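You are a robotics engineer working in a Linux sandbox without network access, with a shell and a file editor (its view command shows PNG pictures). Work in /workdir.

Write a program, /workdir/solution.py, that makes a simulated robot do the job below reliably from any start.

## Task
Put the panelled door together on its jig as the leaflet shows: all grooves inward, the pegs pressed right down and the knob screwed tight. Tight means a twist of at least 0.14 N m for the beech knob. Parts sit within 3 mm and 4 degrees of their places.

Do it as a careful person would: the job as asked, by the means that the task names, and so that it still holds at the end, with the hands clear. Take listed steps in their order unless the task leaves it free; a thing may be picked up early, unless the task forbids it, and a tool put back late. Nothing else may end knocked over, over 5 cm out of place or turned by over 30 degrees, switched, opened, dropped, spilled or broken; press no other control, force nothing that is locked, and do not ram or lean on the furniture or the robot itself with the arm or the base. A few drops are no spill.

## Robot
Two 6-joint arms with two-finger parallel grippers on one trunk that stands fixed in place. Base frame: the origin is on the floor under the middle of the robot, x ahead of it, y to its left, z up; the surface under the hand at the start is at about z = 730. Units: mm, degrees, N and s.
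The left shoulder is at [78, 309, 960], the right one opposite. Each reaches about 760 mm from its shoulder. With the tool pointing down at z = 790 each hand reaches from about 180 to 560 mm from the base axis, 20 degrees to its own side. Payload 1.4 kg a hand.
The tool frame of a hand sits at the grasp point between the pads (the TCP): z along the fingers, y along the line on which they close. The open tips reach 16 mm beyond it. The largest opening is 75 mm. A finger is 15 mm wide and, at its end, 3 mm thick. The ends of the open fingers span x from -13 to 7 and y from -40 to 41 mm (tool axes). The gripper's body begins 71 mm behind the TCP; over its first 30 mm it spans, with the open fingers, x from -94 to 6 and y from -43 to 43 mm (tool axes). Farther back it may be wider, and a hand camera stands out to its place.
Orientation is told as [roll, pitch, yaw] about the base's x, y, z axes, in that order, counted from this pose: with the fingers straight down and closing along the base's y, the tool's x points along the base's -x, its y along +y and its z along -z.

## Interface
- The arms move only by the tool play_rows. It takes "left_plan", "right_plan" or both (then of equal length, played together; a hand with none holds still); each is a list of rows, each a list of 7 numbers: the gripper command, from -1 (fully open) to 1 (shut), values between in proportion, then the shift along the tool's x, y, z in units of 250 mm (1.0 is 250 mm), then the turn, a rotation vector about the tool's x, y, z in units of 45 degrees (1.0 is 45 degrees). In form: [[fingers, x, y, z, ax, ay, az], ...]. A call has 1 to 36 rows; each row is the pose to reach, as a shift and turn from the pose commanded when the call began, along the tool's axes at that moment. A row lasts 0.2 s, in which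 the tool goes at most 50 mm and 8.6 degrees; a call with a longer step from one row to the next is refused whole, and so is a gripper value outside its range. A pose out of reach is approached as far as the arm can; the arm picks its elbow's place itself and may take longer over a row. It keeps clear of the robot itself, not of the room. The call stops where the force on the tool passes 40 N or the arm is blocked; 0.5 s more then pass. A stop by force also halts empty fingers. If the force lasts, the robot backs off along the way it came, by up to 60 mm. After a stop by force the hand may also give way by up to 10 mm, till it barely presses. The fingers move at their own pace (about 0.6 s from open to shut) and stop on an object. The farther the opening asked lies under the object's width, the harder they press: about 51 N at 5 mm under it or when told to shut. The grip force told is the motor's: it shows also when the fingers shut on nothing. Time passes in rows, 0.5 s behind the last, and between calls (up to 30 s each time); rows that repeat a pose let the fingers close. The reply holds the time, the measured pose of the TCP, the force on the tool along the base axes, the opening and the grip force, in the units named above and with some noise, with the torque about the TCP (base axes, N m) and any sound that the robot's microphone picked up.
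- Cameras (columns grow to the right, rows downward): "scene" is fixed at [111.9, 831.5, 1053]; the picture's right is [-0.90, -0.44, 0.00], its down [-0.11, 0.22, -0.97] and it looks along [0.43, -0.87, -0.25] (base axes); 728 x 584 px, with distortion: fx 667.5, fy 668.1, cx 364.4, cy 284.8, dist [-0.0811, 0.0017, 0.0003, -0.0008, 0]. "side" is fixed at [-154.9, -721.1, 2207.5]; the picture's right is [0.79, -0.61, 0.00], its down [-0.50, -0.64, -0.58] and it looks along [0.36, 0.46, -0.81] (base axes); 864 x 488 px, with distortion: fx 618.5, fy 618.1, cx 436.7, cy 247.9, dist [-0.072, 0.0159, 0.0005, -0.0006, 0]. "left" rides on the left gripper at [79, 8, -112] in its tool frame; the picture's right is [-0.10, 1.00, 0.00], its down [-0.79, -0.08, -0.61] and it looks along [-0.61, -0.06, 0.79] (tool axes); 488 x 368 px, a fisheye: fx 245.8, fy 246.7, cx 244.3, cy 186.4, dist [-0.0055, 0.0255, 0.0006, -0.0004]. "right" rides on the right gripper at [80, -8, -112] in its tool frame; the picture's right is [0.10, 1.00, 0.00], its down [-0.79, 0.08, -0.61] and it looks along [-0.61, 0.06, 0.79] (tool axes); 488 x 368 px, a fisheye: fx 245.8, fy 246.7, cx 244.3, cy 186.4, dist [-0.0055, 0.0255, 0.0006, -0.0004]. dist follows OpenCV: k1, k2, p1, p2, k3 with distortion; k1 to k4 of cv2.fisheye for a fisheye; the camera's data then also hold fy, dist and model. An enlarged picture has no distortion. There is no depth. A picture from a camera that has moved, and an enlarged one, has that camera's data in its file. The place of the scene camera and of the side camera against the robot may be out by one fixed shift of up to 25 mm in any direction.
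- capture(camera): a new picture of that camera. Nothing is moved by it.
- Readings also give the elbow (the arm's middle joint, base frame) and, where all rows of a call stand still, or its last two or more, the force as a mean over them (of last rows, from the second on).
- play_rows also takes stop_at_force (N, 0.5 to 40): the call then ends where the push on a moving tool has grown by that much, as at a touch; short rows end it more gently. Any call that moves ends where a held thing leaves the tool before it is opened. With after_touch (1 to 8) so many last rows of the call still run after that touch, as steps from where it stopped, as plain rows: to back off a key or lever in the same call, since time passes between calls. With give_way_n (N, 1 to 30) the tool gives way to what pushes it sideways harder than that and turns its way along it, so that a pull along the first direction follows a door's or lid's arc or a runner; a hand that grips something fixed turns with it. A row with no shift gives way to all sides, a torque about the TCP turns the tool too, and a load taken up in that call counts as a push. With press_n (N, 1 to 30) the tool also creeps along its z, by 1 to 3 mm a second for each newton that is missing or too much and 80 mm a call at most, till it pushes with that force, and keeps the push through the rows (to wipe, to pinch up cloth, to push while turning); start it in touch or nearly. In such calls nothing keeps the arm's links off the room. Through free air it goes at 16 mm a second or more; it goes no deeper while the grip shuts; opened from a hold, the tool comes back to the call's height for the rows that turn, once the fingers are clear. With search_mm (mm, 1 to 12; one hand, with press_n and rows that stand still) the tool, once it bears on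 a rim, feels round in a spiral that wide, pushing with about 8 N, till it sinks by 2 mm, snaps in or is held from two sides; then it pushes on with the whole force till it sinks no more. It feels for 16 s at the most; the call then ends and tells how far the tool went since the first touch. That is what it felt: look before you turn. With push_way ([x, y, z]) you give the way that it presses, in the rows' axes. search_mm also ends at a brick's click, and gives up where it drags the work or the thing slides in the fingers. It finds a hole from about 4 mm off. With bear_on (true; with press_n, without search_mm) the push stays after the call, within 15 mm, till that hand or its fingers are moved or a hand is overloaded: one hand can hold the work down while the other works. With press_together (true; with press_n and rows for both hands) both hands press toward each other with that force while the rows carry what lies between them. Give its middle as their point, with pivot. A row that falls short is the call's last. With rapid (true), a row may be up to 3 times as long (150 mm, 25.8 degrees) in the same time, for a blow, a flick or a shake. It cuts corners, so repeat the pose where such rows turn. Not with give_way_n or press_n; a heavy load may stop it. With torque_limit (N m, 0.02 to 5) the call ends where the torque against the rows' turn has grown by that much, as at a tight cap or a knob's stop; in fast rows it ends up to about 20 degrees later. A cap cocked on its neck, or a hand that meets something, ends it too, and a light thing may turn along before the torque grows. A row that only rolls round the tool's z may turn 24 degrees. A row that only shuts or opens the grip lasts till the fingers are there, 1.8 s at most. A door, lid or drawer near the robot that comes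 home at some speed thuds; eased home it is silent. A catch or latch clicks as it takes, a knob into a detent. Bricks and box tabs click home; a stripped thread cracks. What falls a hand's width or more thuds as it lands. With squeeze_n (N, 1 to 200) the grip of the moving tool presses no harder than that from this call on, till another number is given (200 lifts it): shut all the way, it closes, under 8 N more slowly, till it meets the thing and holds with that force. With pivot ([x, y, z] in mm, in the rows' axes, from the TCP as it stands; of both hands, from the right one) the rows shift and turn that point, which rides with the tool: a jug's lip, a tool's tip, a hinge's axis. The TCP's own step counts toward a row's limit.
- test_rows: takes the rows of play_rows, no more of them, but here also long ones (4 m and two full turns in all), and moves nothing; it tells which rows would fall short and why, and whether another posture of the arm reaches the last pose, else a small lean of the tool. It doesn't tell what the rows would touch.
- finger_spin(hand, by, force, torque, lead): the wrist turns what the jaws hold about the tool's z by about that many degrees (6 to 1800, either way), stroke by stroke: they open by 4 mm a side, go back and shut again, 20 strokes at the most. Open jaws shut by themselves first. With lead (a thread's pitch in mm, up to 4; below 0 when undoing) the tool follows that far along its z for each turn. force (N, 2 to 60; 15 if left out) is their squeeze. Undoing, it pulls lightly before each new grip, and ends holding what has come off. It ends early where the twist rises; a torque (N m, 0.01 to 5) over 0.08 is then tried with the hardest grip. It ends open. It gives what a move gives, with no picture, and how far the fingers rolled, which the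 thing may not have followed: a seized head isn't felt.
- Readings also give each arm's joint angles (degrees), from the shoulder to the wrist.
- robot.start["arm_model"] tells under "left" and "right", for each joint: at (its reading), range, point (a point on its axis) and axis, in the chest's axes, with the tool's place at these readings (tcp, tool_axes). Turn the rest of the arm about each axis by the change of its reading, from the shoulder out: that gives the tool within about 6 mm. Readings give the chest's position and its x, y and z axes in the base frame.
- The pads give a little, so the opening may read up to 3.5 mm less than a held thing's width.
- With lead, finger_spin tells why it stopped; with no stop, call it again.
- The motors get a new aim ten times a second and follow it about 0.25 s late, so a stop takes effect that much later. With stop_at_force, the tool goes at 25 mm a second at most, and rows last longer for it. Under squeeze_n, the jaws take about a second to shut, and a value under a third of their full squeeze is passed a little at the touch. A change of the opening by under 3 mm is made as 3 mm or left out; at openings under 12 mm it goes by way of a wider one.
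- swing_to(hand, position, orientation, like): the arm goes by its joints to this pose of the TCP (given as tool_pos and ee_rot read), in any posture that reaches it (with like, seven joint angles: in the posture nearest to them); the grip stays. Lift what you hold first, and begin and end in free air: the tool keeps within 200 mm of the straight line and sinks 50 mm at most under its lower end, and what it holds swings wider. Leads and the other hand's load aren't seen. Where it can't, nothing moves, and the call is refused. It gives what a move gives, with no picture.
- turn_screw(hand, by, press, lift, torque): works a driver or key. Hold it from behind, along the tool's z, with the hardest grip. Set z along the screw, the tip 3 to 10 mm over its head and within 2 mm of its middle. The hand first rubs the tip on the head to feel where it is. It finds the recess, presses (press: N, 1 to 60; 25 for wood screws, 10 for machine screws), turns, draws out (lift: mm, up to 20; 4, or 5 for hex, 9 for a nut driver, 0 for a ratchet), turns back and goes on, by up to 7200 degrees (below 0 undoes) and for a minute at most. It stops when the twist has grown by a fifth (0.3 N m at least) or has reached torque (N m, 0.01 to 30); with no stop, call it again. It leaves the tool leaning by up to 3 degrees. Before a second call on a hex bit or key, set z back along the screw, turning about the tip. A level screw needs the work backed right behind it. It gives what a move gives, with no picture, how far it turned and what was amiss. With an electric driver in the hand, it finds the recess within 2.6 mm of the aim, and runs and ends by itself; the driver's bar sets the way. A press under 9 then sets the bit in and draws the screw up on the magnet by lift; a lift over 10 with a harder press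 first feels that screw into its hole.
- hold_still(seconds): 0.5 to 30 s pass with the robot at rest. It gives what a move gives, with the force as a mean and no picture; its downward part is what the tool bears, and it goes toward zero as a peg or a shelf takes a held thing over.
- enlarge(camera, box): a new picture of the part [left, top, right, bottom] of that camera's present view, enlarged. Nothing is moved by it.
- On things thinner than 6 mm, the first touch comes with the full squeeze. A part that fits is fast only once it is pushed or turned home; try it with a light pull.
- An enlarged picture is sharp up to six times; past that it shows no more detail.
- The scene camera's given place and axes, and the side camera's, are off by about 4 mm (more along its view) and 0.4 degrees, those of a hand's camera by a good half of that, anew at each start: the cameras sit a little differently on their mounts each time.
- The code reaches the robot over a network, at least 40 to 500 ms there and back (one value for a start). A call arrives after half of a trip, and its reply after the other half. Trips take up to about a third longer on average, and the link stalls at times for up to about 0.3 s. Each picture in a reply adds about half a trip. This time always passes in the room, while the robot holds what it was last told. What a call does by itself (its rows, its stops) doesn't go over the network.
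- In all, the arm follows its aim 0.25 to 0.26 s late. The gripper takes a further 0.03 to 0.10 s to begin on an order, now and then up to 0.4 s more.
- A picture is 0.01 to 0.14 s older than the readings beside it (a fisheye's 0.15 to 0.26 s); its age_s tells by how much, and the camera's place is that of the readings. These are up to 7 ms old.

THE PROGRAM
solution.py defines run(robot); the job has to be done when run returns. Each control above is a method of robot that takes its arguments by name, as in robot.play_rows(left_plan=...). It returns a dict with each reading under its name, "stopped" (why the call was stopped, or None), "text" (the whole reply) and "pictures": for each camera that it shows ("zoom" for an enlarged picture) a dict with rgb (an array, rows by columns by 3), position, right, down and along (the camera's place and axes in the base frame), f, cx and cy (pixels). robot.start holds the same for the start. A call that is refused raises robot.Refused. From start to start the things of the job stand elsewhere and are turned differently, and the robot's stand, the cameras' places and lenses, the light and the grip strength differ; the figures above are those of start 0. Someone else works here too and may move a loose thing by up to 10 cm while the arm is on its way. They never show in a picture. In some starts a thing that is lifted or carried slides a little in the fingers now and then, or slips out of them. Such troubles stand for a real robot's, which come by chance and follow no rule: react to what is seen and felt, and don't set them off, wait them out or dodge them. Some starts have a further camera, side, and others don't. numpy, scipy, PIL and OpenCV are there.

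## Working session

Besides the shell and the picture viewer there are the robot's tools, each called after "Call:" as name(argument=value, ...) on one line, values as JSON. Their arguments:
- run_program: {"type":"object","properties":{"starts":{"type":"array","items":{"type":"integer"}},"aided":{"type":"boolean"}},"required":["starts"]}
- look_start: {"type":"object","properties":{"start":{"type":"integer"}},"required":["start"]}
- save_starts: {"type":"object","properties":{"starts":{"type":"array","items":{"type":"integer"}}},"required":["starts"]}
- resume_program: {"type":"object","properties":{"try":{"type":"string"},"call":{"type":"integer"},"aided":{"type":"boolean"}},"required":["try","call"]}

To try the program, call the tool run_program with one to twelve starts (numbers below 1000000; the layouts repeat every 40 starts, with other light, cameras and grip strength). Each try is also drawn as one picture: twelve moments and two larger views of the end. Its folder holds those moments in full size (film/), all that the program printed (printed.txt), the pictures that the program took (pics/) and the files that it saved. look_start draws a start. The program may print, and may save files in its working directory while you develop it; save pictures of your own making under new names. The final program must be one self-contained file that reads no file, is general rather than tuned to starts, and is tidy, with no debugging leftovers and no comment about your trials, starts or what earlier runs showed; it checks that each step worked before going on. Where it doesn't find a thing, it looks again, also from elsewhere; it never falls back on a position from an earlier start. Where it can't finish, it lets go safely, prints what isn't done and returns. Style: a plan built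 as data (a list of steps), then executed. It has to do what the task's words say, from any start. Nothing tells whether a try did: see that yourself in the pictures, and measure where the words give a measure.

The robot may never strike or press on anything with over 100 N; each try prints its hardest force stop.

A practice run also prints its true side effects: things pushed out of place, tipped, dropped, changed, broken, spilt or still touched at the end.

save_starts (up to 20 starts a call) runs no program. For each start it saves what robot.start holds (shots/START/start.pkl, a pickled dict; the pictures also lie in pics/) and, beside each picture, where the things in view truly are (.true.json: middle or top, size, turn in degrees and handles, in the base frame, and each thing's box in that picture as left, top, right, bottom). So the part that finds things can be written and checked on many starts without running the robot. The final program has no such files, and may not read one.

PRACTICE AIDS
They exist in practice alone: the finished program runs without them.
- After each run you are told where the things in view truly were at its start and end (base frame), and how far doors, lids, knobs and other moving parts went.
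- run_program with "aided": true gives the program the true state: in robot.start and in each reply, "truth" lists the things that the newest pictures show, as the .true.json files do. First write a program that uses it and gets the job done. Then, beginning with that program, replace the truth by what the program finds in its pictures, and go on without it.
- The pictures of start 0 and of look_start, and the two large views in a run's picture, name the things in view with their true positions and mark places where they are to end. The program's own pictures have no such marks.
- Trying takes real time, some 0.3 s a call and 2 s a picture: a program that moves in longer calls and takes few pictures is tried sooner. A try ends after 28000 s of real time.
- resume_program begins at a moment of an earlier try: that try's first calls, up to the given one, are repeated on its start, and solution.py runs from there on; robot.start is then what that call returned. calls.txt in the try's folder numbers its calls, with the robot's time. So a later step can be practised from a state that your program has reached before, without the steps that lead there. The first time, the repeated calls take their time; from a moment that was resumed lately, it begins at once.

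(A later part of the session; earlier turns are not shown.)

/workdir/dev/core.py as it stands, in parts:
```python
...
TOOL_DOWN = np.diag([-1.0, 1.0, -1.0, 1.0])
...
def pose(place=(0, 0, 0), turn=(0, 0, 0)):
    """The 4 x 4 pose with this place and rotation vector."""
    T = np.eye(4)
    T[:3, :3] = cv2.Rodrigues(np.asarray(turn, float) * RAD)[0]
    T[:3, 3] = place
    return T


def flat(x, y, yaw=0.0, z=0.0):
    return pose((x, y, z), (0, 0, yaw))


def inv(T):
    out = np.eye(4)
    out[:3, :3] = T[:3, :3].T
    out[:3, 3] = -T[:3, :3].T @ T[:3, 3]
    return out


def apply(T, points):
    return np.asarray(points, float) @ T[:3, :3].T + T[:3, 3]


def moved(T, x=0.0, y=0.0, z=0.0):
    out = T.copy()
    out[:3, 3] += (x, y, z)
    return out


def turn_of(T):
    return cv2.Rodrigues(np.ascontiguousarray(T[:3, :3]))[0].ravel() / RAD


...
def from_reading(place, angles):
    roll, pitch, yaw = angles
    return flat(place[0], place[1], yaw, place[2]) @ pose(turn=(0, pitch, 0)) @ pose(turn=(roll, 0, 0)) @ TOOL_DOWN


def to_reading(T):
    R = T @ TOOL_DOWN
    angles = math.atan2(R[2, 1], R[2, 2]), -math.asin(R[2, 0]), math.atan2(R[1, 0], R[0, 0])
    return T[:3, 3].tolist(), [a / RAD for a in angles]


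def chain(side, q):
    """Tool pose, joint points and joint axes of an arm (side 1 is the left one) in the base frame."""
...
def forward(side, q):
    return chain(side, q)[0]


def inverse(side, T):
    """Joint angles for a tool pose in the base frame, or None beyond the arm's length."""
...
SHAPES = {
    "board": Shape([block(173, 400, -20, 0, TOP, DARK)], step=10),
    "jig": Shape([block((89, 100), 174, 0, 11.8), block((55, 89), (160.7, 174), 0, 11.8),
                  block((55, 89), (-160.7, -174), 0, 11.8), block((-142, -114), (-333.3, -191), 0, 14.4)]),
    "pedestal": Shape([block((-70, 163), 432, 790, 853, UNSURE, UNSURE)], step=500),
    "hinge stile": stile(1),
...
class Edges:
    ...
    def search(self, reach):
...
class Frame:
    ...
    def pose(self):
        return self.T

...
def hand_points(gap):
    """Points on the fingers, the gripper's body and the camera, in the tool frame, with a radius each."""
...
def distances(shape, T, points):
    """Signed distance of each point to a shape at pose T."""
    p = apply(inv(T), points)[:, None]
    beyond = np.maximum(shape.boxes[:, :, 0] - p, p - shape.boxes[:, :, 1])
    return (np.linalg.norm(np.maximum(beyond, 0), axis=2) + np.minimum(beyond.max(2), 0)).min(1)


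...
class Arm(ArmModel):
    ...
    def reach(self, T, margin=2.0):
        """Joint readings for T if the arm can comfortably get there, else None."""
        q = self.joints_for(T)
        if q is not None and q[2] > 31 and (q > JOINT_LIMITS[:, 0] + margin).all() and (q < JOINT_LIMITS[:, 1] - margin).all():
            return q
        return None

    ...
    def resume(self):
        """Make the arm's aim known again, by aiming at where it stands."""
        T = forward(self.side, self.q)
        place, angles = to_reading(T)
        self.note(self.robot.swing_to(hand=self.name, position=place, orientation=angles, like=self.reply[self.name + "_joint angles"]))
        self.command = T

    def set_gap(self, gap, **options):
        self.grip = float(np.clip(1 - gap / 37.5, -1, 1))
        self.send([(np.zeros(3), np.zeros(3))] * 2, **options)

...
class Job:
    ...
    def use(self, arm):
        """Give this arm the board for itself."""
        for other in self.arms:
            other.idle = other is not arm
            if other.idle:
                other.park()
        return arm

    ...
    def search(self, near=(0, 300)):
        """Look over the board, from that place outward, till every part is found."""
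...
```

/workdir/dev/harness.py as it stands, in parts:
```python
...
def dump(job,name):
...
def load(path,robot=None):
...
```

```bash
cd /workdir; OMP_NUM_THREADS=1 python3 - <<'E'
import pickle,sys
sys.path.insert(0,'dev')
from core import *
np.set_printoptions(precision=1,suppress=True)
L=pickle.load(open('runs/038_start45/log.pkl','rb'))
cmd={}
for n,k,kw,r in L:
    t=r.get('text','')
    for l in t.split('\n'):
        if 'out of reach' in l: print(n,l)
    if k=='swing_to': cmd[kw['hand']]=from_reading(kw['position'],kw['orientation'])
    if k=='play_rows':
        a='left' if 'left_plan' in kw else 'right'
        row=kw[a+'_plan'][-1]
        cmd[a]=cmd[a]@pose(np.array(row[1:4])*250,np.array(row[4:7])*45)
        M=from_reading(r[a+'_tool_pos'],r[a+'_ee_rot'])
        if 200<n<330 and a=='left': print(n,a,len(kw[a+'_plan']),cmd[a][:3,3],M[:3,3]-cmd[a][:3,3],turn_of(inv(cmd[a])@M),r[a+'_joint angles'])
E
python3 - <<'E'
import pickle
L=pickle.load(open('/workdir/runs/038_start45/log.pkl','rb'))
for n,k,kw,r in L:
    if 'out of reach' in r.get('text',''): print(r['text']); print({a:b for a,b in r.items() if a!='text'}); break
E
```

```text
220 left 2 [ 255.5  417.6 1003.7] [-0.9 -0.5  0.2] [-0.2  0.1 -0. ] [-25.1, 2.0, 0.0, 98.0, 83.6, 92.0, -23.9]
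221 left 27 [206.8 230.5 800.8] [-3.7  0.5 -0.5] [-0.5 -0.2  0.1] [9.8, 5.0, 0.0, 147.4, 43.1, 89.9, 100.0]
223 left hand out of reach, approached as far as the arm can: row 5 (row 5: the arm would meet the robot's body; short by 3.0 mm and 0.0 degrees)
223 left 16 [199.1 230.1 773. ] [1.3 0.7 6.9] [ 0.2 -0.3 -0.3] [10.2, 9.0, 0.0, 149.9, 36.3, 89.9, 100.5]
224 left hand out of reach, approached as far as the arm can: row 1 (row 1: the arm would meet the robot's body; short by 7.0 mm and 3.0 degrees)
224 left 11 [195.8 229.9 769.3] [ 4.5  0.6 10.6] [ 0.6 -0.4 -0.6] [10.2, 9.0, 0.0, 149.9, 36.3, 89.9, 100.5]
225 left hand out of reach, approached as far as the arm can: row 1 (row 1: the arm would meet the robot's body; short by 5.0 mm and 3.0 degrees)
225 left 11 [191.7 230.2 768.9] [ 8.5  0.3 11. ] [ 1.2 -0.6 -0.8] [10.2, 9.0, 0.0, 149.9, 36.3, 89.9, 100.5]
226 left 2 [191.7 230.2 768.9] [ 6.2  0.4 10. ] [ 0.9 -0.5 -0.5] [10.2, 9.2, 0.0, 150.2, 36.1, 89.8, 100.2]
227 left 6 [205.2 230.  801.3] [ 5.8 -1.3 10.3] [ 1.1 -0.3 -0.3] [10.4, 2.9, 0.0, 145.5, 45.9, 90.1, 100.6]
229 left 36 [297.5  25.9 828.3] [ 5.2  0.7 11.8] [-0.9 -0.1 -1.1] [52.7, 38.6, 0.0, 86.1, 59.2, 92.6, -26.8]
230 left 18 [280.5 -91.8 792.4] [ 7.3  0.6 10.6] [-0.4  0.7 -0.5] [66.0, 52.4, 0.0, 69.9, 58.2, 92.8, -68.2]
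232 left 11 [283.4 -91.9 785.7] [6.2 0.7 7. ] [-0.1  0.9 -0.1] [66.1, 51.9, 0.0, 73.4, 53.7, 93.6, -68.3]
234 left 11 [280.2 -89.9 777.6] [6.7 0.5 9.6] [-0.2  0.8 -0.1] [66.3, 51.6, 0.0, 75.4, 51.7, 93.7, -68.1]
235 left 2 [287.3 -90.5 788.8] [4.6 2.3 4.5] [ 0.4  0.8 -0. ] [65.9, 51.6, 0.0, 73.9, 53.5, 94.3, -68.4]
236 left 2 [287.3 -90.5 788.8] [4.8 2.2 4.9] [ 0.3  0.9 -0. ] [66.0, 51.6, 0.0, 73.9, 53.5, 94.5, -68.4]
237 left 9 [292.3 -88.6 822.6] [5.2 0.2 4.7] [ 0.2  0.8 -0.2] [65.6, 49.9, 0.0, 69.2, 60.2, 95.2, -68.6]
239 left 2 [292.3 -88.6 822.6] [5.6 0.3 5. ] [ 0.1  0.8 -0.2] [65.5, 49.8, 0.0, 69.2, 60.2, 95.2, -68.6]
240 left 7 [291.3 -87.6 803.4] [ 8.  -1.7 14.4] [-0.9  1.  -0.2] [64.4, 55.2, 0.0, 61.3, 65.9, 92.6, -65.3]
242 left 18 [291.4 -87.9 775.4] [7.1 2.  8.2] [-0.2  1.  -0.2] [64.1, 57.8, 0.0, 64.4, 60.9, 92.2, -65.3]
243 left 11 [286.2 -88.5 770.3] [7.5 1.4 8. ] [-0.3  0.9 -0.3] [64.4, 57.9, 0.0, 65.3, 59.9, 91.4, -65.1]
244 left 11 [284.8 -89.3 770.2] [6.6 0.7 9.5] [-0.   0.9 -0.5] [64.7, 58.1, 0.0, 64.6, 60.6, 91.1, -64.8]
245 left 2 [284.8 -89.3 770.2] [6.8 0.9 8.1] [-0.1  1.  -0.5] [64.7, 58.1, 0.0, 64.9, 60.2, 91.3, -64.7]
246 left 7 [291.5 -87.8 804.1] [4.4 1.2 4.2] [ 0.3  0.9 -0.3] [64.4, 56.1, 0.0, 61.8, 65.6, 92.0, -65.0]
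248 left 15 [250.8  45.4 787.3] [ 6.4 -0.8 10.1] [-1.   0.3 -0.3] [57.6, 33.4, 0.0, 105.7, 43.9, 92.2, -31.6]
250 left 11 [250.7  45.  778.6] [ 6.3  0.  16.6] [-1.1  0.3 -0.4] [57.6, 33.5, 0.0, 106.2, 43.1, 92.3, -31.4]
252 left 11 [249.4  44.8 772.3] [ 7.6  0.6 21.3] [-1.1  0.2 -0.3] [57.3, 33.5, 0.0, 106.5, 42.7, 91.8, -31.7]
253 left 2 [249.4  44.8 772.3] [ 7.7  0.4 20.5] [-1.2  0.2 -0.3] [57.3, 33.6, 0.0, 106.5, 42.5, 91.8, -31.7]
254 left 11 [266.4  42.8 773.6] [-3.7  4.2 13.4] [ 1.5  1.3 -0.7] [56.0, 35.8, 0.0, 104.7, 43.5, 91.0, -32.6]
256 left 11 [272.2  41.6 774. ] [-8.5  4.8 12.5] [ 2.3  1.5 -0.9] [55.6, 36.5, 0.0, 103.5, 44.6, 90.4, -32.7]
258 left 18 [275.3  40.5 774.1] [ 5.1  2.2 12.1] [-0.7  1.1 -0.4] [55.0, 37.0, 0.0, 102.6, 42.7, 92.8, -34.0]
260 left 15 [302.4  40.5 774.6] [ 6.2  1.5 10.9] [-0.7  0.5 -0.2] [51.8, 38.9, 0.0, 99.1, 42.7, 93.1, -37.4]
262 left 2 [309.2  41.2 786.7] [1.7 2.4 2.8] [ 0.1  0.8 -0.1] [51.6, 38.9, 0.0, 98.1, 44.2, 93.6, -37.5]
263 left 2 [309.2  41.2 786.7] [1.9 2.2 3.2] [ 0.1  0.8 -0.1] [51.6, 38.9, 0.0, 98.0, 44.3, 93.6, -37.5]
264 left 9 [311.5  42.9 818.6] [ 4.  -0.1  9.4] [-0.5  0.4 -0.1] [51.4, 35.5, 0.0, 94.1, 51.6, 94.4, -37.4]
266 left 2 [311.5  42.9 818.6] [ 4.1 -0.1  9.5] [-0.5  0.4 -0.1] [51.4, 35.5, 0.0, 94.2, 51.6, 94.4, -37.4]
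267 left 7 [288.1  42.7 796.1] [ 6.4  1.4 12.1] [-1.2  0.4 -0.5] [53.0, 36.1, 0.0, 98.2, 48.5, 92.5, -36.0]
269 left 17 [287.1  42.2 774. ] [10.1 -0.  27. ] [-2.1  0.3 -0.2] [53.1, 37.0, 0.0, 98.6, 46.6, 93.1, -36.3]
270 left 17 [309.5  41.9 774. ] [ 1.9  0.3 27.1] [ 0.   0.4 -0.4] [50.8, 39.6, 0.0, 93.9, 50.0, 91.5, -38.4]
271 left 10 [302.1  41.9 825.8] [4.7 0.8 9. ] [-0.3  0.4 -0.4] [51.4, 35.9, 0.0, 91.9, 55.9, 92.1, -37.3]
273 left 2 [302.1  41.9 825.8] [4.5 0.8 9.2] [-0.3  0.5 -0.4] [51.5, 35.9, 0.0, 91.8, 55.9, 92.1, -37.3]
274 left 17 [260.1 251.2 798.5] [ 4.8 -0.1 11.9] [-0.9  0.5 -0.2] [20.4, 4.4, 0.0, 141.7, 34.3, 84.8, -68.9]
276 left 18 [260.3 251.3 770.1] [ 5.1  0.2 11.1] [-0.9  0.3 -0.2] [20.2, 10.3, 0.0, 144.2, 25.9, 84.6, -68.8]
277 left 11 [253.8 252.3 764.3] [ 5.3  0.2 11.2] [-1.   0.3 -0.3] [20.2, 11.2, 0.0, 145.2, 24.8, 84.2, -68.9]
278 left 11 [253.4 251.9 764.1] [ 4.8  1.3 10.9] [-0.6  0.5 -0.2] [20.0, 11.4, 0.0, 145.1, 25.2, 84.0, -69.4]
279 left 2 [253.4 251.9 764.1] [ 4.9  0.6 11. ] [-0.7  0.5 -0.2] [20.1, 11.4, 0.0, 145.1, 25.2, 84.1, -69.3]
280 left 6 [260.7 251.4 798.6] [ 5.8 -0.7 10.7] [-0.8  0.1 -0.3] [20.1, 4.8, 0.0, 141.4, 34.1, 84.4, -68.9]
282 left 26 [251.8 -91.  790.1] [8.1 1.1 9. ] [-0.9  0.3 -0.3] [64.7, 49.9, 0.0, 74.2, 51.2, 88.8, -24.0]
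284 left 11 [250.8 -91.8 782.8] [6.1 2.3 7. ] [-0.5  0.7 -0.1] [65.0, 50.7, 0.0, 74.9, 50.1, 88.6, -23.9]
286 left 11 [248.5 -89.1 774.2] [7.2 1.8 8.6] [-0.8  0.8 -0.1] [65.0, 51.7, 0.0, 74.9, 49.9, 88.6, -23.9]
287 left 2 [248.5 -89.1 774.2] [8.  1.  8.8] [-0.8  0.4 -0.2] [64.9, 51.7, 0.0, 75.0, 49.7, 88.5, -23.9]
288 left 11 [265.8 -90.7 776.2] [-3.3  2.2  7.6] [ 1.2  0.9 -0.1] [64.0, 52.6, 0.0, 72.9, 51.2, 87.7, -24.8]
290 left 11 [271.9 -90.3 776.2] [-8.   1.6  6.8] [ 2.   1.  -0.4] [63.7, 53.4, 0.0, 71.8, 52.0, 87.1, -24.8]
292 left 18 [275.5 -91.9 776.4] [-8.3  1.1  5.8] [ 2.1  0.9 -1.3] [63.3, 54.0, 0.0, 70.7, 52.1, 87.2, -24.2]
294 left 15 [289.6 -93.9 777.5] [-18.7   2.    4.6] [ 4.2  1.4 -1.5] [62.6, 55.1, 0.0, 68.5, 53.7, 86.1, -24.8]
296 left 15 [293.4 -94.  777.1] [-21.2   1.7   5. ] [ 4.6  1.3 -1.4] [62.4, 55.6, 0.0, 67.7, 54.3, 85.8, -25.0]
298 left 18 [283.9 -93.1 776.3] [3.1 3.  4.8] [ 0.   1.2 -0.3] [62.0, 55.5, 0.0, 68.2, 52.6, 89.0, -26.5]
300 left 15 [309.4 -93.9 777.3] [4.1 3.1 4.2] [ 0.1  0.9 -0.3] [59.4, 57.8, 0.0, 63.5, 54.0, 89.4, -29.1]
302 left 2 [314.1 -92.  783.7] [0.6 2.1 1.2] [ 0.3  0.5 -0.2] [59.3, 58.0, 0.0, 62.5, 55.2, 89.4, -29.1]
303 left 2 [314.1 -92.  783.7] [4.1 1.3 4.8] [-0.4  0.5 -0.1] [59.2, 58.0, 0.0, 61.5, 55.8, 90.0, -29.2]
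304 left 9 [318.4 -91.  817.3] [5.3 0.4 4.5] [-0.2  0.8 -0.2] [58.8, 57.2, 0.0, 55.5, 63.1, 90.6, -29.3]
306 left 36 [ 254.8  417.9 1002.6] [ 1.4 -1.6 11.6] [-0.4 -0.7 -0.6] [-24.8, 2.0, 0.0, 95.4, 85.6, 92.1, -23.1]
307 left 1 [ 254.8  417.9 1002.6] [ 1.4 -1.6 11.6] [-0.4 -0.7 -0.6] [-24.8, 2.0, 0.0, 95.4, 85.6, 92.1, -23.1]
time: 629.3
left_tool_pos: [200.4, 230.8, 779.9]
left_ee_rot: [14.9, -2.7, 90.0]
left_ft_force: [-0.2, -0.2, 0.4]
left_moment: [0.0, -0.02, 0.03]
left_finger_gap: 50.0
left_gripper_force: 0.0
left_joint angles: [10.2, 9.0, 0.0, 149.9, 36.3, 89.9, 100.5]
left_elbow: [120.0, 288.9, 1221.0]
left hand out of reach, approached as far as the arm can: row 5 (row 5: the arm would meet the robot's body; short by 3.0 mm and 0.0 degrees)
right_tool_pos: [267.9, -415.4, 1002.9]
right_ee_rot: [-1.0, 1.6, 2.3]
right_ft_force: [-0.3, -0.5, -0.5]
right_moment: [0.0, -0.03, 0.03]
right_finger_gap: 0.0
right_gripper_force: 44.1
right_joint angles: [-23.4, 2.0, 0.0, 97.7, 81.4, 91.6, -25.7]
right_elbow: [87.1, -311.8, 1224.1]
left joints allow a turn about the tool's z of: [160.0, 0.0]
chest position: [-0.1, -0.1, 960.1]
chest axes: [[1.0, 0.0, 0.0], [0.0, 1.0, 0.0], [0.0, 0.0, 1.0]]
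{'stopped': None, 'time': 629.3, 'left_tool_pos': [200.4, 230.8, 779.9], 'left_ee_rot': [14.9, -2.7, 90.0], 'left_ft_force': [-0.2, -0.2, 0.4], 'left_moment': [0.0, -0.02, 0.03], 'left_finger_gap': 50.0, 'left_gripper_force': 0.0, 'left_joint angles': [10.2, 9.0, 0.0, 149.9, 36.3, 89.9, 100.5], 'left_elbow': [120.0, 288.9, 1221.0], 'left hand out of reach, approached as far as the arm can': "row 5 (row 5: the arm would meet the robot's body; short by 3.0 mm and 0.0 degrees)", 'right_tool_pos': [267.9, -415.4, 1002.9], 'right_ee_rot': [-1.0, 1.6, 2.3], 'right_ft_force': [-0.3, -0.5, -0.5], 'right_moment': [0.0, -0.03, 0.03], 'right_finger_gap': 0.0, 'right_gripper_force': 44.1, 'right_joint angles': [-23.4, 2.0, 0.0, 97.7, 81.4, 91.6, -25.7], 'right_elbow': [87.1, -311.8, 1224.1], "left joints allow a turn about the tool's z of": [160.0, 0.0], 'chest position': [-0.1, -0.1, 960.1], 'chest axes': [[1.0, 0.0, 0.0], [0.0, 1.0, 0.0], [0.0, 0.0, 1.0]]}
```

```bash
cd /workdir; cp -r dev/src dev/bak/e; cat > solution.py <<'E'
import sys;sys.path.insert(0,'/workdir/dev')
from core import *
import pickle
def run(robot):
    job=Job(robot);rng=np.random.default_rng(1);out=[]
    job.world.base.T=inv(pose((335,0,750)))
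    for arm in job.arms:
        arm.resume()
        arm.set_gap(50)
    B=job.world.base.T
    while len(out)<900:
        arm=job.arms[len(out)%2]
        T=flat(rng.uniform(160,270),arm.side*rng.uniform(-150,450),rng.uniform(-180,180),rng.uniform(765,850))@pose(turn=(0,rng.choice([0,0,0,-8,8,-16,16,-24,24,-32,-40]),0))@pose(turn=(rng.choice([0,0,0,-10,10,-19,19]),0,0))@TOOL_DOWN
        q=arm.reach(B@T)
        if q is None: continue
        p,r=hand_points(50)
        c=(distances(SHAPES['pedestal'],np.eye(4),apply(T,p))-r).min()
        if not -8<c<45: continue
        q0=inverse(arm.side,arm.command);up=inverse(arm.side,moved(T,60,0,40))
        if up is None: continue
        Ts=[forward(arm.side,q0+(up-q0)*s) for s in (.25,.5,.75,1)]+[T]
        rows=[[arm.grip,*(D[:3,3]/250).tolist(),*(turn_of(D)/45).tolist()] for D in [inv(arm.command)@U for U in Ts]]
        try: t=robot.test_rows(**{arm.name+'_plan':rows})['text']
        except robot.Refused as e: t='REFUSED '+str(e)
        out.append((arm.side,T,q,c,t))
        if len(out)<4: print(t)
    pickle.dump(out,open('probe.pkl','wb'))
E
```

```text
(no output)
```

Call:
run_program(starts=[45])

```text
start 45: the program ran to its end; ended at 469 s after 904 calls; force stops 0; side effects: none; picture: runs/039_start45/film.png
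truly, at the start (base frame, mm): knob stile middle [482.0, -45.0, 766.0], turned -90.0 degrees; end rail middle [397.0, 177.0, 760.0], turned -90.0 degrees; end rail middle [397.0, 317.0, 760.0], turned -90.0 degrees; middle rail middle [397.0, 247.0, 760.0], turned -90.0 degrees; long muntin middle [259.0, 245.0, 760.0], turned -90.0 degrees; short muntin middle [197.0, 225.0, 760.0], turned -90.0 degrees; long panel middle [463.0, -330.0, 759.0], turned -90.0 degrees; short panel middle [287.0, -277.0, 759.0], turned -90.0 degrees; long panel middle [376.0, -330.0, 759.0], turned -90.0 degrees; short panel middle [287.0, -394.0, 759.0], turned -90.0 degrees; walnut peg middle [207.0, -250.0, 769.0], turned -90.0 degrees; walnut peg middle [207.0, -288.0, 769.0], turned -90.0 degrees; walnut peg middle [207.0, -326.0, 769.0], turned -90.0 degrees; walnut peg middle [207.0, -364.0, 769.0], turned -90.0 degrees; beech knob middle [207.0, -417.0, 765.0], turned -90.0 degrees; door jig board middle [335.0, -45.0, 747.0], turned -90.0 degrees
truly, at the end (base frame, mm): knob stile middle [482.0, -45.0, 766.0], turned -90.0 degrees; end rail middle [397.0, 177.0, 760.0], turned -90.0 degrees; end rail middle [397.0, 317.0, 760.0], turned -90.0 degrees; middle rail middle [397.0, 247.0, 760.0], turned -90.0 degrees; long muntin middle [259.0, 245.0, 760.0], turned -90.0 degrees; short muntin middle [197.0, 225.0, 760.0], turned -90.0 degrees; long panel middle [463.0, -330.0, 759.0], turned -90.0 degrees; short panel middle [287.0, -277.0, 759.0], turned -90.0 degrees; long panel middle [376.0, -330.0, 759.0], turned -90.0 degrees; short panel middle [287.0, -394.0, 759.0], turned -90.0 degrees; walnut peg middle [207.0, -250.0, 769.0], turned -90.0 degrees; walnut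 peg middle [207.0, -288.0, 769.0], turned -90.0 degrees; walnut peg middle [207.0, -326.0, 769.0], turned -90.0 degrees; walnut peg middle [207.0, -364.0, 769.0], turned -90.0 degrees; beech knob middle [207.0, -417.0, 765.0], turned -90.0 degrees; door jig board middle [335.0, -45.0, 747.0], turned -90.0 degrees
every row is in reach
every row is in reach
left hand would fall short: row 5 (row 5: the arm would meet the robot's body; short by 3.0 mm and 0.0 degrees; no clear posture reaches the last pose from here; it does with the tool turned by [-2.0, 15.0, -3.0] degrees about the base axes)
```

```bash
cd /workdir; OMP_NUM_THREADS=1 python3 - <<'E'
import pickle,sys,re,collections
sys.path.insert(0,'dev')
from core import *
np.set_printoptions(precision=0,suppress=True,linewidth=200)
O=pickle.load(open('runs/039_start45/probe.pkl','rb'))
print(collections.Counter(re.sub(r'[-\d.]+','#',t)[:90] for *_,t in O))
for lo in range(-8,46,4):
    S=[o for o in O if lo<=o[3]<lo+4];print(lo,len(S),sum('body' in o[4] for o in S))
for s,T,q,c,t in sorted(O,key=lambda o:-o[3]):
    if 'short' in t and c>14:
        p,r=hand_points(50);d=distances(SHAPES['pedestal'],np.eye(4),apply(T,p))-r
        print(s,T[:3,3],np.array(to_reading(T)[1]),q,round(c),p[d.argmin()],t[28:110])
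E
```

```text
Counter({'every row is in reach': 565, 'right hand would fall short: row #, #, # (row #: the arm would meet the other arm; short b': 119, "left hand would fall short: row # (row #: the arm would meet the robot's body; short by # ": 86, "right hand would fall short: row # (row #: the arm would meet the robot's body; short by #": 57, 'right hand would fall short: row #, #, #, # (row #: the arm would meet the other arm; shor': 24, 'right hand would fall short: row #, # (row #: the arm would meet the other arm; short by #': 20, 'left hand would fall short: row # (row #: joint # at its end (# is at the shoulder); short': 6, 'left hand would fall short: row #, # (row #: joint # at its end (# is at the shoulder); sh': 5, 'right hand would fall short: row #, #, #, #, # (row #: joint # at its end (# is at the sho': 4, 'left hand would fall short: row #, # (row #: the arm would meet the other arm; short by # ': 3, 'left hand would fall short: row #, #, # (row #: the arm would meet the other arm; short by': 3, 'right hand would fall short: row # (row #: the arm would meet the other arm; short by # mm': 2, 'right hand would fall short: row #, #, #, # (row #: joint # at its end (# is at the should': 2, 'left hand would fall short: row #, #, #, # (row #: joint # at its end (# is at the shoulde': 1, 'right hand would fall short: row # (row #: joint # at its end (# is at the shoulder); shor': 1, "left hand would fall short: row #, # (row #: the arm would meet the robot's body; short by": 1, 'right hand would fall short: row #, # (row #: joint # at its end (# is at the shoulder); s': 1})
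-8 85 64
-4 90 43
0 86 15
4 77 7
8 79 5
12 61 0
16 61 1
20 78 5
24 65 3
28 57 1
32 54 0
36 56 0
40 42 0
44 9 0
-1 [ 259. -103.  775.] [ 0. -0. 67.] [ 48.  28. 121.  31.  90. -19.] 44 [  8.  53. -52.]  row 4, 5 (row 4: the arm would meet the other arm; short by 59.0 mm and 14.0 degr
-1 [231.  67. 812.] [19.  8. 39.] [55. 48. 79. 55. 70. 17.] 42 [ 7. 28. 16.]  row 3, 4, 5 (row 3: the arm would meet the other arm; short by 67.0 mm and 7.0 de
-1 [ 245. -156.  807.] [-10.  24.  49.] [ 46.  36. 109.  59. 101.  -2.] 42 [  8.  53. -52.]  row 4, 5 (row 4: the arm would meet the other arm; short by 53.0 mm and 14.0 degr
-1 [234. -84. 842.] [-19.  24.  36.] [ 55.  44.  87.  77. 101.  17.] 40 [  8.  50. -45.]  row 3, 4, 5 (row 3: the arm would meet the other arm; short by 42.0 mm and 8.0 de
-1 [255. -33. 787.] [-19.   8. -13.] [48. 48. 86. 66. 92. 61.] 40 [  79.    0. -118.]  row 3, 4, 5 (row 3: the arm would meet the other arm; short by 13.0 mm and 1.0 de
-1 [269. -59. 812.] [ 0. -8. 21.] [ 47.  23. 116.  34.  94.  27.] 39 [  79.    0. -118.]  row 4, 5 (row 4: the arm would meet the other arm; short by 71.0 mm and 6.0 degre
-1 [223.  -4. 846.] [ 19. -16.  20.] [ 54.  10. 128.  18.  83.  32.] 39 [  7.  33. -10.]  row 3, 4, 5 (row 3: the arm would meet the other arm; short by 13.0 mm and 1.0 de
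-1 [239.  19. 781.] [-19.  16.  -7.] [53. 61. 66. 77. 86. 57.] 39 [  79.    0. -118.]  row 1, 2, 3, 4, 5 (row 1: joint 4 at its end (1 is at the shoulder); short by 30.
-1 [228. 134. 847.] [-10. -24.  12.] [ 73.  51.  62.  65. 116.  63.] 39 [  8.  50. -45.]  row 2, 3, 4, 5 (row 2: the arm would meet the other arm; short by 27.0 mm and 2.0
-1 [ 233. -132.  827.] [19. -0. 78.] [ 40.  22. 117.  52.  75. -39.] 38 [ 7. 28. 16.]  row 4, 5 (row 4: the arm would meet the other arm; short by 13.0 mm and 4.0 degre
-1 [233.  54. 802.] [ 10.  -0. -21.] [ 57.  31. 109.  31.  88.  78.] 38 [  79.    0. -118.]  row 3, 4, 5 (row 3: the arm would meet the other arm; short by 65.0 mm and 4.0 de
-1 [225. -10. 800.] [  0.  -0. -11.] [ 54.  29. 111.  40.  90.  64.] 37 [  79.    0. -118.]  row 3, 4, 5 (row 3: the arm would meet the other arm; short by 40.0 mm and 1.0 de
-1 [262.  42. 841.] [  0. -24.  15.] [ 62.  25. 106.  32. 107.  44.] 36 [  79.    0. -118.]  row 3, 4, 5 (row 3: the arm would meet the other arm; short by 67.0 mm and 6.0 de
-1 [226. 133. 818.] [19. -8. 38.] [62. 45. 82. 39. 76. 25.] 36 [  7.  39. -27.]  row 3, 4, 5 (row 3: the arm would meet the other arm; short by 111.0 mm and 10.0 
-1 [255.  -3. 806.] [  0.  -8. -45.] [ 53.  28. 110.  43.  98.  99.] 36 [  79.    0. -118.]  row 3, 4, 5 (row 3: the arm would meet the other arm; short by 38.0 mm and 5.0 de
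1 [239. -17. 778.] [19. 16.  3.] [54. 62. 65. 77. 88. 54.] 35 [  79.    0. -118.] row 3, 4 (row 3: joint 4 at its end (1 is at the shoulder); short by 30.0 mm and 4
-1 [249.   9. 825.] [  0. -16. 126.] [ 58.  26. 108.  40.  75. -67.] 34 [-55.  42. -35.]  row 3, 4, 5 (row 3: the arm would meet the other arm; short by 47.0 mm and 17.0 d
-1 [241.  54. 828.] [ 0. -0. 83.] [ 65.  43.  80.  57.  90. -18.] 34 [  8.  50. -45.]  row 3, 4, 5 (row 3: the arm would meet the other arm; short by 99.0 mm and 21.0 d
-1 [232.  38. 843.] [  0. -24.  33.] [ 65.  20. 113.  26. 102.  30.] 33 [  8.  46. -40.]  row 3, 4, 5 (row 3: the arm would meet the other arm; short by 78.0 mm and 9.0 de
-1 [216. -10. 783.] [ 0. 16. 27.] [55. 47. 90. 57. 83. 26.] 33 [ 7. 31.  0.]  row 3, 4, 5 (row 3: the arm would meet the other arm; short by 58.0 mm and 5.0 de
-1 [230. -76. 839.] [ 10. -16. -26.] [ 52.   2. 137.  28. 103.  75.] 32 [  8. -50. -45.]  row 5 (row 5: the arm would meet the other arm; short by 53.0 mm and 0.0 degrees;
-1 [258.  36. 795.] [10. -0. -9.] [ 52.  34. 106.  32.  85.  61.] 32 [  79.    0. -118.]  row 3, 4, 5 (row 3: the arm would meet the other arm; short by 46.0 mm and 2.0 de
-1 [204.  77. 846.] [10. -8.  0.] [ 65.  27. 102.  38.  93.  64.] 32 [  7.  25. -10.]  row 3, 4, 5 (row 3: the arm would meet the other arm; short by 83.0 mm and 3.0 de
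-1 [268.  66. 839.] [  0.  -0. 159.] [ 66.  38.  87.  55.  90. -92.] 31 [-90.  50. -45.]  row 3, 4, 5 (row 3: the arm would meet the other arm; short by 104.0 mm and 39.0 
-1 [243.  69. 846.] [  0.  -0. 161.] [ 70.  35.  89.  55.  90. -91.] 31 [-55.  42. -35.]  row 3, 4, 5 (row 3: the arm would meet the other arm; short by 105.0 mm and 40.0 
-1 [211. -39. 812.] [10. -0. 16.] [ 51.  21. 122.  32.  82.  35.] 31 [  8.  46. -40.]  row 4, 5 (row 4: the arm would meet the other arm; short by 75.0 mm and 4.0 degre
-1 [ 221. -109.  826.] [-19.  -0.  17.] [ 54.  24. 115.  53. 105.  39.] 31 [  8.  53. -52.]  row 3, 4, 5 (row 3: the arm would meet the other arm; short by 18.0 mm and 2.0 de
-1 [230. -29. 827.] [ 10. -24. 127.] [ 52.  25. 111.  49.  64. -78.] 31 [-35.  36. -19.]  row 3, 4, 5 (row 3: the arm would meet the other arm; short by 23.0 mm and 9.0 de
-1 [249. -13. 833.] [ 19. -24.  46.] [ 48.  14. 128.  14.  72.   2.] 31 [  79.    0. -118.]  row 4, 5 (row 4: the arm would meet the other arm; short by 49.0 mm and 9.0 degre
-1 [230. 103. 844.] [  0. -16.  66.] [67. 36. 87. 40. 90.  1.] 30 [  7.  39. -27.]  row 3, 4, 5 (row 3: the arm would meet the other arm; short by 111.0 mm and 17.0 
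-1 [216. -65. 835.] [-19.  -0. -35.] [ 49.  28. 106.  64.  92.  84.] 30 [  7. -28.  16.]  row 3, 4, 5 (row 3: the arm would meet the other arm; short by 14.0 mm and 2.0 de
-1 [224. -92. 844.] [-10. -16. -58.] [ 50.  16. 118.  61. 102. 112.] 29 [  7. -33. -10.]  row 4, 5 (row 4: the arm would meet the other arm; short by 42.0 mm and 13.0 degr
-1 [209. 132. 834.] [  0.  16. -12.] [60. 55. 62. 68. 75. 72.] 29 [  7. -28.  16.]  row 1, 2, 3, 4, 5 (row 1: joint 4 at its end (1 is at the shoulder); short by 12.
-1 [252. 103. 767.] [  0.   8. -37.] [56. 50. 85. 45. 82. 93.] 29 [  79.    0. -118.]  row 3, 4, 5 (row 3: the arm would meet the other arm; short by 82.0 mm and 6.0 de
-1 [226.  18. 798.] [-19.  -0.  13.] [ 63.  49.  80.  66. 102.  52.] 29 [  79.    0. -118.]  row 3, 4, 5 (row 3: the arm would meet the other arm; short by 93.0 mm and 6.0 de
1 [ 214. -149.  850.] [  0.  -8. -28.] [69. 53. 56. 65. 95. 41.] 29 [  7. -33. -10.] row 3, 4, 5 (row 3: the arm would meet the other arm; short by 10.0 mm and 1.0 deg
-1 [223. -98. 839.] [10. 16. 75.] [ 52.  32. 103.  64.  87. -21.] 29 [ 7. 28. 16.]  row 3, 4, 5 (row 3: the arm would meet the other arm; short by 26.0 mm and 8.0 de
-1 [208.  21. 835.] [19. 16. -8.] [ 49.  25. 117.  31.  67.  61.] 29 [  7. -28.  16.]  row 3, 4, 5 (row 3: the arm would meet the other arm; short by 12.0 mm and 1.0 de
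-1 [247. -41. 796.] [  0. -32.  86.] [ 49.  13. 140.   1.  71. -33.] 29 [  8.  53. -56.]  row 4, 5 (row 4: the arm would meet the other arm; short by 13.0 mm and 4.0 degre
-1 [244.  55. 783.] [ 0. -0. 69.] [63. 48. 82. 50. 90. -5.] 29 [  8.  53. -52.]  row 3, 4, 5 (row 3: the arm would meet the other arm; short by 107.0 mm and 17.0 
-1 [247.  92. 816.] [ 19.  -0. -47.] [ 61.  28. 113.  22.  96. 107.] 28 [  8. -53. -56.]  row 3, 4, 5 (row 3: the arm would meet the other arm; short by 70.0 mm and 9.0 de
1 [231. -76. 783.] [   0.  -40. -166.] [  56.   52.   79.   65.   53. -115.] 28 [-90. -50. -45.] row 4 (row 4: joint 6 at its end (1 is at the shoulder); short by 5.0 mm and 4.0 d
1 [212. 240. 824.] [-19. -16.  -2.] [  2. -20. 160.  24.  71.   1.] 28 [  79.    0. -118.] row 5 (row 5: the arm would meet the robot's body; short by 44.0 mm and 0.0 degree
-1 [211.  21. 843.] [-19.  -0. -26.] [59. 42. 81. 75. 92. 85.] 28 [  7. -28.  16.]  row 3, 4, 5 (row 3: the arm would meet the other arm; short by 69.0 mm and 6.0 de
-1 [259. -40. 802.] [  0.  -8. -25.] [ 49.  25. 117.  37.  98.  74.] 28 [  79.    0. -118.]  row 3, 4, 5 (row 3: the arm would meet the other arm; short by 10.0 mm and 1.0 de
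-1 [ 207. -291.  848.] [ 10.  -0. -17.] [-10. -11. 147.  43.  80.   7.] 27 [  7. -36. -19.]  row 5 (row 5: the arm would meet the robot's body; short by 29.0 mm and 0.0 degre
-1 [270. -30. 818.] [ 10. -16. -11.] [ 50.  16. 125.  22.  99.  59.] 27 [  79.    0. -118.]  row 4, 5 (row 4: the arm would meet the other arm; short by 65.0 mm and 5.0 degre
1 [205. 297. 848.] [-19.  -0.  12.] [-18.  -8. 147.  44.  71.  -7.] 27 [  7.  39. -27.] row 5 (row 5: the arm would meet the robot's body; short by 32.0 mm and 0.0 degree
-1 [255. 107. 836.] [  0.  -0. 170.] [  70.   43.   78.   59.   90. -101.] 27 [-72.  46. -40.]  row 2, 3, 4, 5 (row 2: the arm would meet the other arm; short by 11.0 mm and 5.0
-1 [212. -13. 813.] [-19.  -0. -32.] [55. 38. 95. 65. 91. 87.] 26 [  7. -28.  16.]  row 3, 4, 5 (row 3: the arm would meet the other arm; short by 53.0 mm and 6.0 de
-1 [228. 137. 819.] [-10. -32. 162.] [ 62.  44.  82.  48.  57. -95.] 26 [-45.  39. -27.]  row 3, 4, 5 (row 3: the arm would meet the other arm; short by 117.0 mm and 37.0 
-1 [221.  82. 841.] [ 19. -16. 124.] [ 63.  51.  64.  75.  67. -65.] 26 [-18.  31.   0.]  row 1, 2, 3, 4, 5 (row 1: joint 4 at its end (1 is at the shoulder); short by 33.
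1 [216.   6. 810.] [  0.  24. -39.] [56. 54. 74. 75. 83. 16.] 26 [  7. -28.  16.] row 4 (row 4: joint 4 at its end (1 is at the shoulder); short by 23.0 mm and 8.0 
1 [210. 299. 837.] [  0. -24.  -7.] [ -1. -38. 163.  31.  87.  -8.] 25 [  7. -42. -35.] row 5 (row 5: the arm would meet the robot's body; short by 68.0 mm and 0.0 degree
-1 [212.  48. 850.] [ 19.  -0. -25.] [ 59.  16. 121.  24.  88.  84.] 25 [  7. -39. -27.]  row 3, 4, 5 (row 3: the arm would meet the other arm; short by 48.0 mm and 4.0 de
-1 [224. 107. 829.] [ 0. -8. 44.] [67. 45. 76. 52. 93. 23.] 25 [  8.  46. -40.]  row 2, 3, 4, 5 (row 2: the arm would meet the other arm; short by 6.0 mm and 1.0 
-1 [232. 105. 818.] [  0. -32. 101.] [ 63.  31. 106.  17.  71. -34.] 24 [  8.  53. -52.]  row 3, 4, 5 (row 3: the arm would meet the other arm; short by 94.0 mm and 23.0 d
1 [221. -95. 837.] [  0.  -0. -62.] [67. 50. 65. 65. 90.  5.] 23 [  7. -39. -27.] row 4, 5 (row 4: the arm would meet the other arm; short by 19.0 mm and 7.0 degree
-1 [ 225. -295.  819.] [ 10. -16. -20.] [ -8. -21. 160.  23.  84.  12.] 23 [  8. -53. -56.]  row 5 (row 5: the arm would meet the robot's body; short by 29.0 mm and 0.0 degre
-1 [215.  74. 806.] [-10.   8. -46.] [ 57.  43.  89.  56.  80. 102.] 23 [  8. -50. -45.]  row 3, 4, 5 (row 3: the arm would meet the other arm; short by 80.0 mm and 9.0 de
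-1 [258.  60. 815.] [-10. -32.  78.] [ 63.  23. 121.   2.  92. -12.] 23 [  79.    0. -118.]  row 3, 4, 5 (row 3: the arm would meet the other arm; short by 75.0 mm and 16.0 d
-1 [257. -17. 769.] [  0.  -0. 102.] [ 60.  38. 106.  37.  90. -42.] 23 [-94.  53. -52.]  row 3, 4, 5 (row 3: the arm would meet the other arm; short by 76.0 mm and 22.0 d
-1 [222. -83. 816.] [ 19.  -8. 105.] [ 50.  26. 113.  52.  73. -58.] 23 [-45.  39. -27.]  row 3, 4, 5 (row 3: the arm would meet the other arm; short by 16.0 mm and 7.0 de
-1 [ 200. -333.  835.] [-10.  -0. -13.] [ -5.  -7. 147.  41. 100.   9.] 23 [  7. -33. -10.]  row 5 (row 5: the arm would meet the robot's body; short by 27.0 mm and 0.0 degre
1 [199. 301. 841.] [ 0. -8.  7.] [ -1. -20. 153.  39.  91.   6.] 23 [  7.  36. -19.] row 5 (row 5: the arm would meet the robot's body; short by 51.0 mm and 0.0 degree
-1 [ 212. -297.  802.] [  0.  -0. -20.] [ -4.  -0. 150.  30.  90.  17.] 23 [  8. -53. -52.]  row 5 (row 5: the arm would meet the robot's body; short by 3.0 mm and 0.0 degree
-1 [243.  -3. 775.] [  0. -16.  75.] [ 58.  28. 120.  17.  85. -16.] 23 [  8.  53. -56.]  row 3, 4, 5 (row 3: the arm would meet the other arm; short by 48.0 mm and 10.0 d
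-1 [215. -29. 815.] [10. 24. 47.] [53. 49. 83. 71. 78.  6.] 23 [ 7. 28. 16.]  row 3, 4, 5 (row 3: the arm would meet the other arm; short by 40.0 mm and 6.0 de
1 [ 205. -126.  802.] [10.  8. 23.] [63. 60. 58. 72. 83. 84.] 23 [ 7. 28. 16.] row 3, 4 (row 3: joint 4 at its end (1 is at the shoulder); short by 9.0 mm and 1.
1 [199.  76. 846.] [19. 24.  8.] [47. 38. 97. 74. 83. 48.] 23 [  7. -28.  16.] row 4 (row 4: joint 4 at its end (1 is at the shoulder); short by 4.0 mm and 2.0 d
-1 [217.  17. 822.] [ 19. -40.  94.] [ 50.  22. 122.  21.  49. -46.] 22 [-2. 28. 16.]  row 3, 4, 5 (row 3: the arm would meet the other arm; short by 5.0 mm and 2.0 deg
-1 [253. -89. 823.] [-19.  -0.  89.] [ 61.  14. 129.  27. 107. -29.] 22 [  8.  53. -56.]  row 3, 4, 5 (row 3: the arm would meet the other arm; short by 35.0 mm and 13.0 d
-1 [210. -54. 818.] [-19. -16. -11.] [ 62.  29. 109.  57. 110.  78.] 22 [  79.    0. -118.]  row 3, 4, 5 (row 3: the arm would meet the other arm; short by 48.0 mm and 5.0 de
-1 [ 214. -325.  828.] [ 10. -16. -14.] [-20. -22. 158.  29.  78.  -6.] 22 [  8. -52. -48.]  row 5 (row 5: the arm would meet the robot's body; short by 54.0 mm and 0.0 degre
-1 [236. -95. 791.] [-19.  -0.  15.] [ 53.  32. 112.  48. 105.  39.] 21 [  79.    0. -118.]  row 3, 4, 5 (row 3: the arm would meet the other arm; short by 31.0 mm and 3.0 de
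-1 [229.  76. 786.] [ 19.  24. -47.] [ 53.  31. 128.  -3.  71. 107.] 21 [  8. -53. -52.]  row 4, 5 (row 4: the arm would meet the other arm; short by 62.0 mm and 11.0 degr
-1 [198.  98. 847.] [  0.  -0. -13.] [65. 39. 82. 59. 90. 78.] 21 [  7. -33. -10.]  row 3, 4, 5 (row 3: the arm would meet the other arm; short by 104.0 mm and 3.0 d
-1 [229. 129. 833.] [-10. -24. 113.] [ 69.  33.  97.  25.  81. -40.] 21 [-35.  36. -19.]  row 3, 4, 5 (row 3: the arm would meet the other arm; short by 116.0 mm and 28.0 
-1 [232. -68. 828.] [ 10. -24.   3.] [ 54.   1. 142.  13. 102.  46.] 21 [  79.    0. -118.]  row 5 (row 5: the arm would meet the other arm; short by 53.0 mm and 0.0 degrees;
-1 [264. -93. 779.] [  0.  -0. 109.] [ 53.  26. 123.  31.  90. -56.] 21 [-94.  53. -52.]  row 3, 4, 5 (row 3: the arm would meet the other arm; short by 10.0 mm and 4.0 de
1 [205.  51. 844.] [ -19.  -32. -151.] [  52.   31.  101.   75.   64. -111.] 21 [-14. -30.   4.] row 4 (row 4: joint 4 at its end (1 is at the shoulder); short by 12.0 mm and 16.0
-1 [212. -82. 786.] [ 0. 16. 41.] [ 52.  38. 107.  51.  87.  10.] 20 [  8.  53. -52.]  row 3, 4, 5 (row 3: the arm would meet the other arm; short by 32.0 mm and 5.0 de
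1 [ 221. -133.  832.] [ 10. -16. -27.] [ 72.  52.  63.  61. 108.  46.] 20 [  8. -50. -45.] row 4, 5 (row 4: the arm would meet the other arm; short by 52.0 mm and 8.0 degree
-1 [234. 106. 833.] [-10.  -8.  81.] [ 71.  44.  78.  49.  98. -10.] 19 [  8.  50. -45.]  row 2, 3, 4, 5 (row 2: the arm would meet the other arm; short by 17.0 mm and 3.0
1 [201. 389. 824.] [10. -0. 22.] [-22.  -1. 145.  36. 100.  -0.] 19 [  7.  39. -27.] row 5 (row 5: the arm would meet the robot's body; short by 6.0 mm and 0.0 degrees
-1 [195. -90. 832.] [ 0. -0. 11.] [ 51.  12. 127.  41.  90.  40.] 19 [  7.  36. -19.]  row 4, 5 (row 4: the arm would meet the other arm; short by 25.0 mm and 1.0 degre
-1 [ 208. -109.  842.] [ 0. -0. 40.] [ 50.  11. 125.  43.  90.  10.] 18 [  7.  33. -10.]  row 4, 5 (row 4: the arm would meet the other arm; short by 42.0 mm and 8.0 degre
-1 [202.  49. 783.] [ 10.  -0. -10.] [ 60.  31. 113.  26.  87.  71.] 18 [  8. -45. -60.]  row 3, 4, 5 (row 3: the arm would meet the other arm; short by 76.0 mm and 2.0 de
-1 [211. -51. 801.] [ 10.  -8. -13.] [ 53.  12. 136.  19.  93.  65.] 18 [  8. -45. -60.]  row 4, 5 (row 4: the arm would meet the other arm; short by 34.0 mm and 2.0 degre
-1 [255. 114. 775.] [ 0. -0. 27.] [62. 61. 59. 60. 90. 35.] 18 [  79.    0. -118.]  row 3, 4, 5 (row 3: the arm would meet the other arm; short by 111.0 mm and 6.0 d
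-1 [226.  99. 779.] [ 0. -0. 48.] [66. 56. 69. 56. 90. 17.] 17 [  79.    0. -118.]  row 2, 3, 4, 5 (row 2: the arm would meet the other arm; short by 11.0 mm and 1.0
-1 [201. -22. 833.] [ 0.  8. 30.] [ 57.  31. 101.  55.  86.  27.] 17 [ 7. 30.  8.]  row 3, 4, 5 (row 3: the arm would meet the other arm; short by 51.0 mm and 5.0 de
-1 [234. -33. 806.] [ 0. -8. 74.] [ 58.  24. 117.  32.  88. -16.] 17 [  8.  53. -52.]  row 3, 4, 5 (row 3: the arm would meet the other arm; short by 34.0 mm and 8.0 de
-1 [197. 101. 822.] [ 0.  8. 18.] [65. 53. 66. 67. 84. 46.] 16 [ 7. 28. 16.]  row 3, 4, 5 (row 3: the arm would meet the other arm; short by 112.0 mm and 5.0 d
-1 [211. -74. 830.] [ 19. -16. 147.] [ 56.  26. 109.  64.  75. -96.] 16 [-26.  33. -10.]  row 3, 4, 5 (row 3: the arm would meet the other arm; short by 33.0 mm and 18.0 d
-1 [252. -81. 810.] [ 19.  24. 112.] [ 59.  48.  88.  73.  97. -47.] 16 [-94.  53. -52.]  row 3, 4, 5 (row 3: the arm would meet the other arm; short by 57.0 mm and 23.0 d
-1 [224. -87. 833.] [ 0. 16. 86.] [ 61.  30. 106.  58.  97. -25.] 16 [-94.  53. -52.]  row 3, 4, 5 (row 3: the arm would meet the other arm; short by 42.0 mm and 15.0 d
-1 [199.  62. 826.] [ 10. -16.  10.] [ 67.  24. 112.  27.  98.  55.] 15 [  7.  39. -27.]  row 3, 4, 5 (row 3: the arm would meet the other arm; short by 91.0 mm and 5.0 de
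-1 [216.  54. 796.] [  0.  -0. -36.] [ 60.  35. 103.  42.  90.  96.] 15 [  8. -53. -52.]  row 3, 4, 5 (row 3: the arm would meet the other arm; short by 82.0 mm and 8.0 de
-1 [213.   6. 790.] [ 0. -8. 18.] [ 61.  30. 112.  32.  95.  43.] 14 [  79.    0. -118.]  row 3, 4, 5 (row 3: the arm would meet the other arm; short by 66.0 mm and 3.0 de
-1 [231.  93. 796.] [ 0. -0. 86.] [ 68.  53.  69.  57.  90. -18.] 14 [  8.  53. -52.]  row 2, 3, 4, 5 (row 2: the arm would meet the other arm; short by 17.0 mm and 4.0
-1 [228.  34. 814.] [ 10.   8. -55.] [ 55.  21. 124.  23.  86. 111.] 14 [  8. -53. -52.]  row 3, 4, 5 (row 3: the arm would meet the other arm; short by 22.0 mm and 4.0 de
```

```bash
cd /workdir; OMP_NUM_THREADS=1 python3 - <<'E'
import pickle,sys,re,collections
sys.path.insert(0,'dev')
from core import *
import matplotlib;matplotlib.use('Agg');import matplotlib.pyplot as P
O=[o for o in pickle.load(open('runs/039_start45/probe.pkl','rb')) if 'other arm' not in o[4] and 'joint' not in o[4]]
f,a=P.subplots(1,3,figsize=(15,5))
for s,T,q,c,t in O:
    b='body' in t;sh=float(re.search(r'short by ([\d.]+)',t)[1]) if b else 0
    _,pts,_=chain(s,q);w=pts[3]-(60,300*s,960);w5=pts[4]-(60,300*s,960)
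    a[0].plot(c,q[2],'r.' if b else 'g.',ms=3+sh/5)
    if c>3: a[1].plot(np.hypot(*w5[:2]),w5[2],'r.' if b else 'g.',ms=3+sh/5)
    if c>3: a[2].plot(pts[4][0],abs(pts[4][1]),'r.' if b else 'g.',ms=3+sh/5)
for x in a: x.grid()
P.tight_layout();P.savefig('/tmp/p.png',dpi=80)
E
```

```text
Traceback (most recent call last):
  File "<stdin>", line 4, in <module>
ModuleNotFoundError: No module named 'matplotlib'
```

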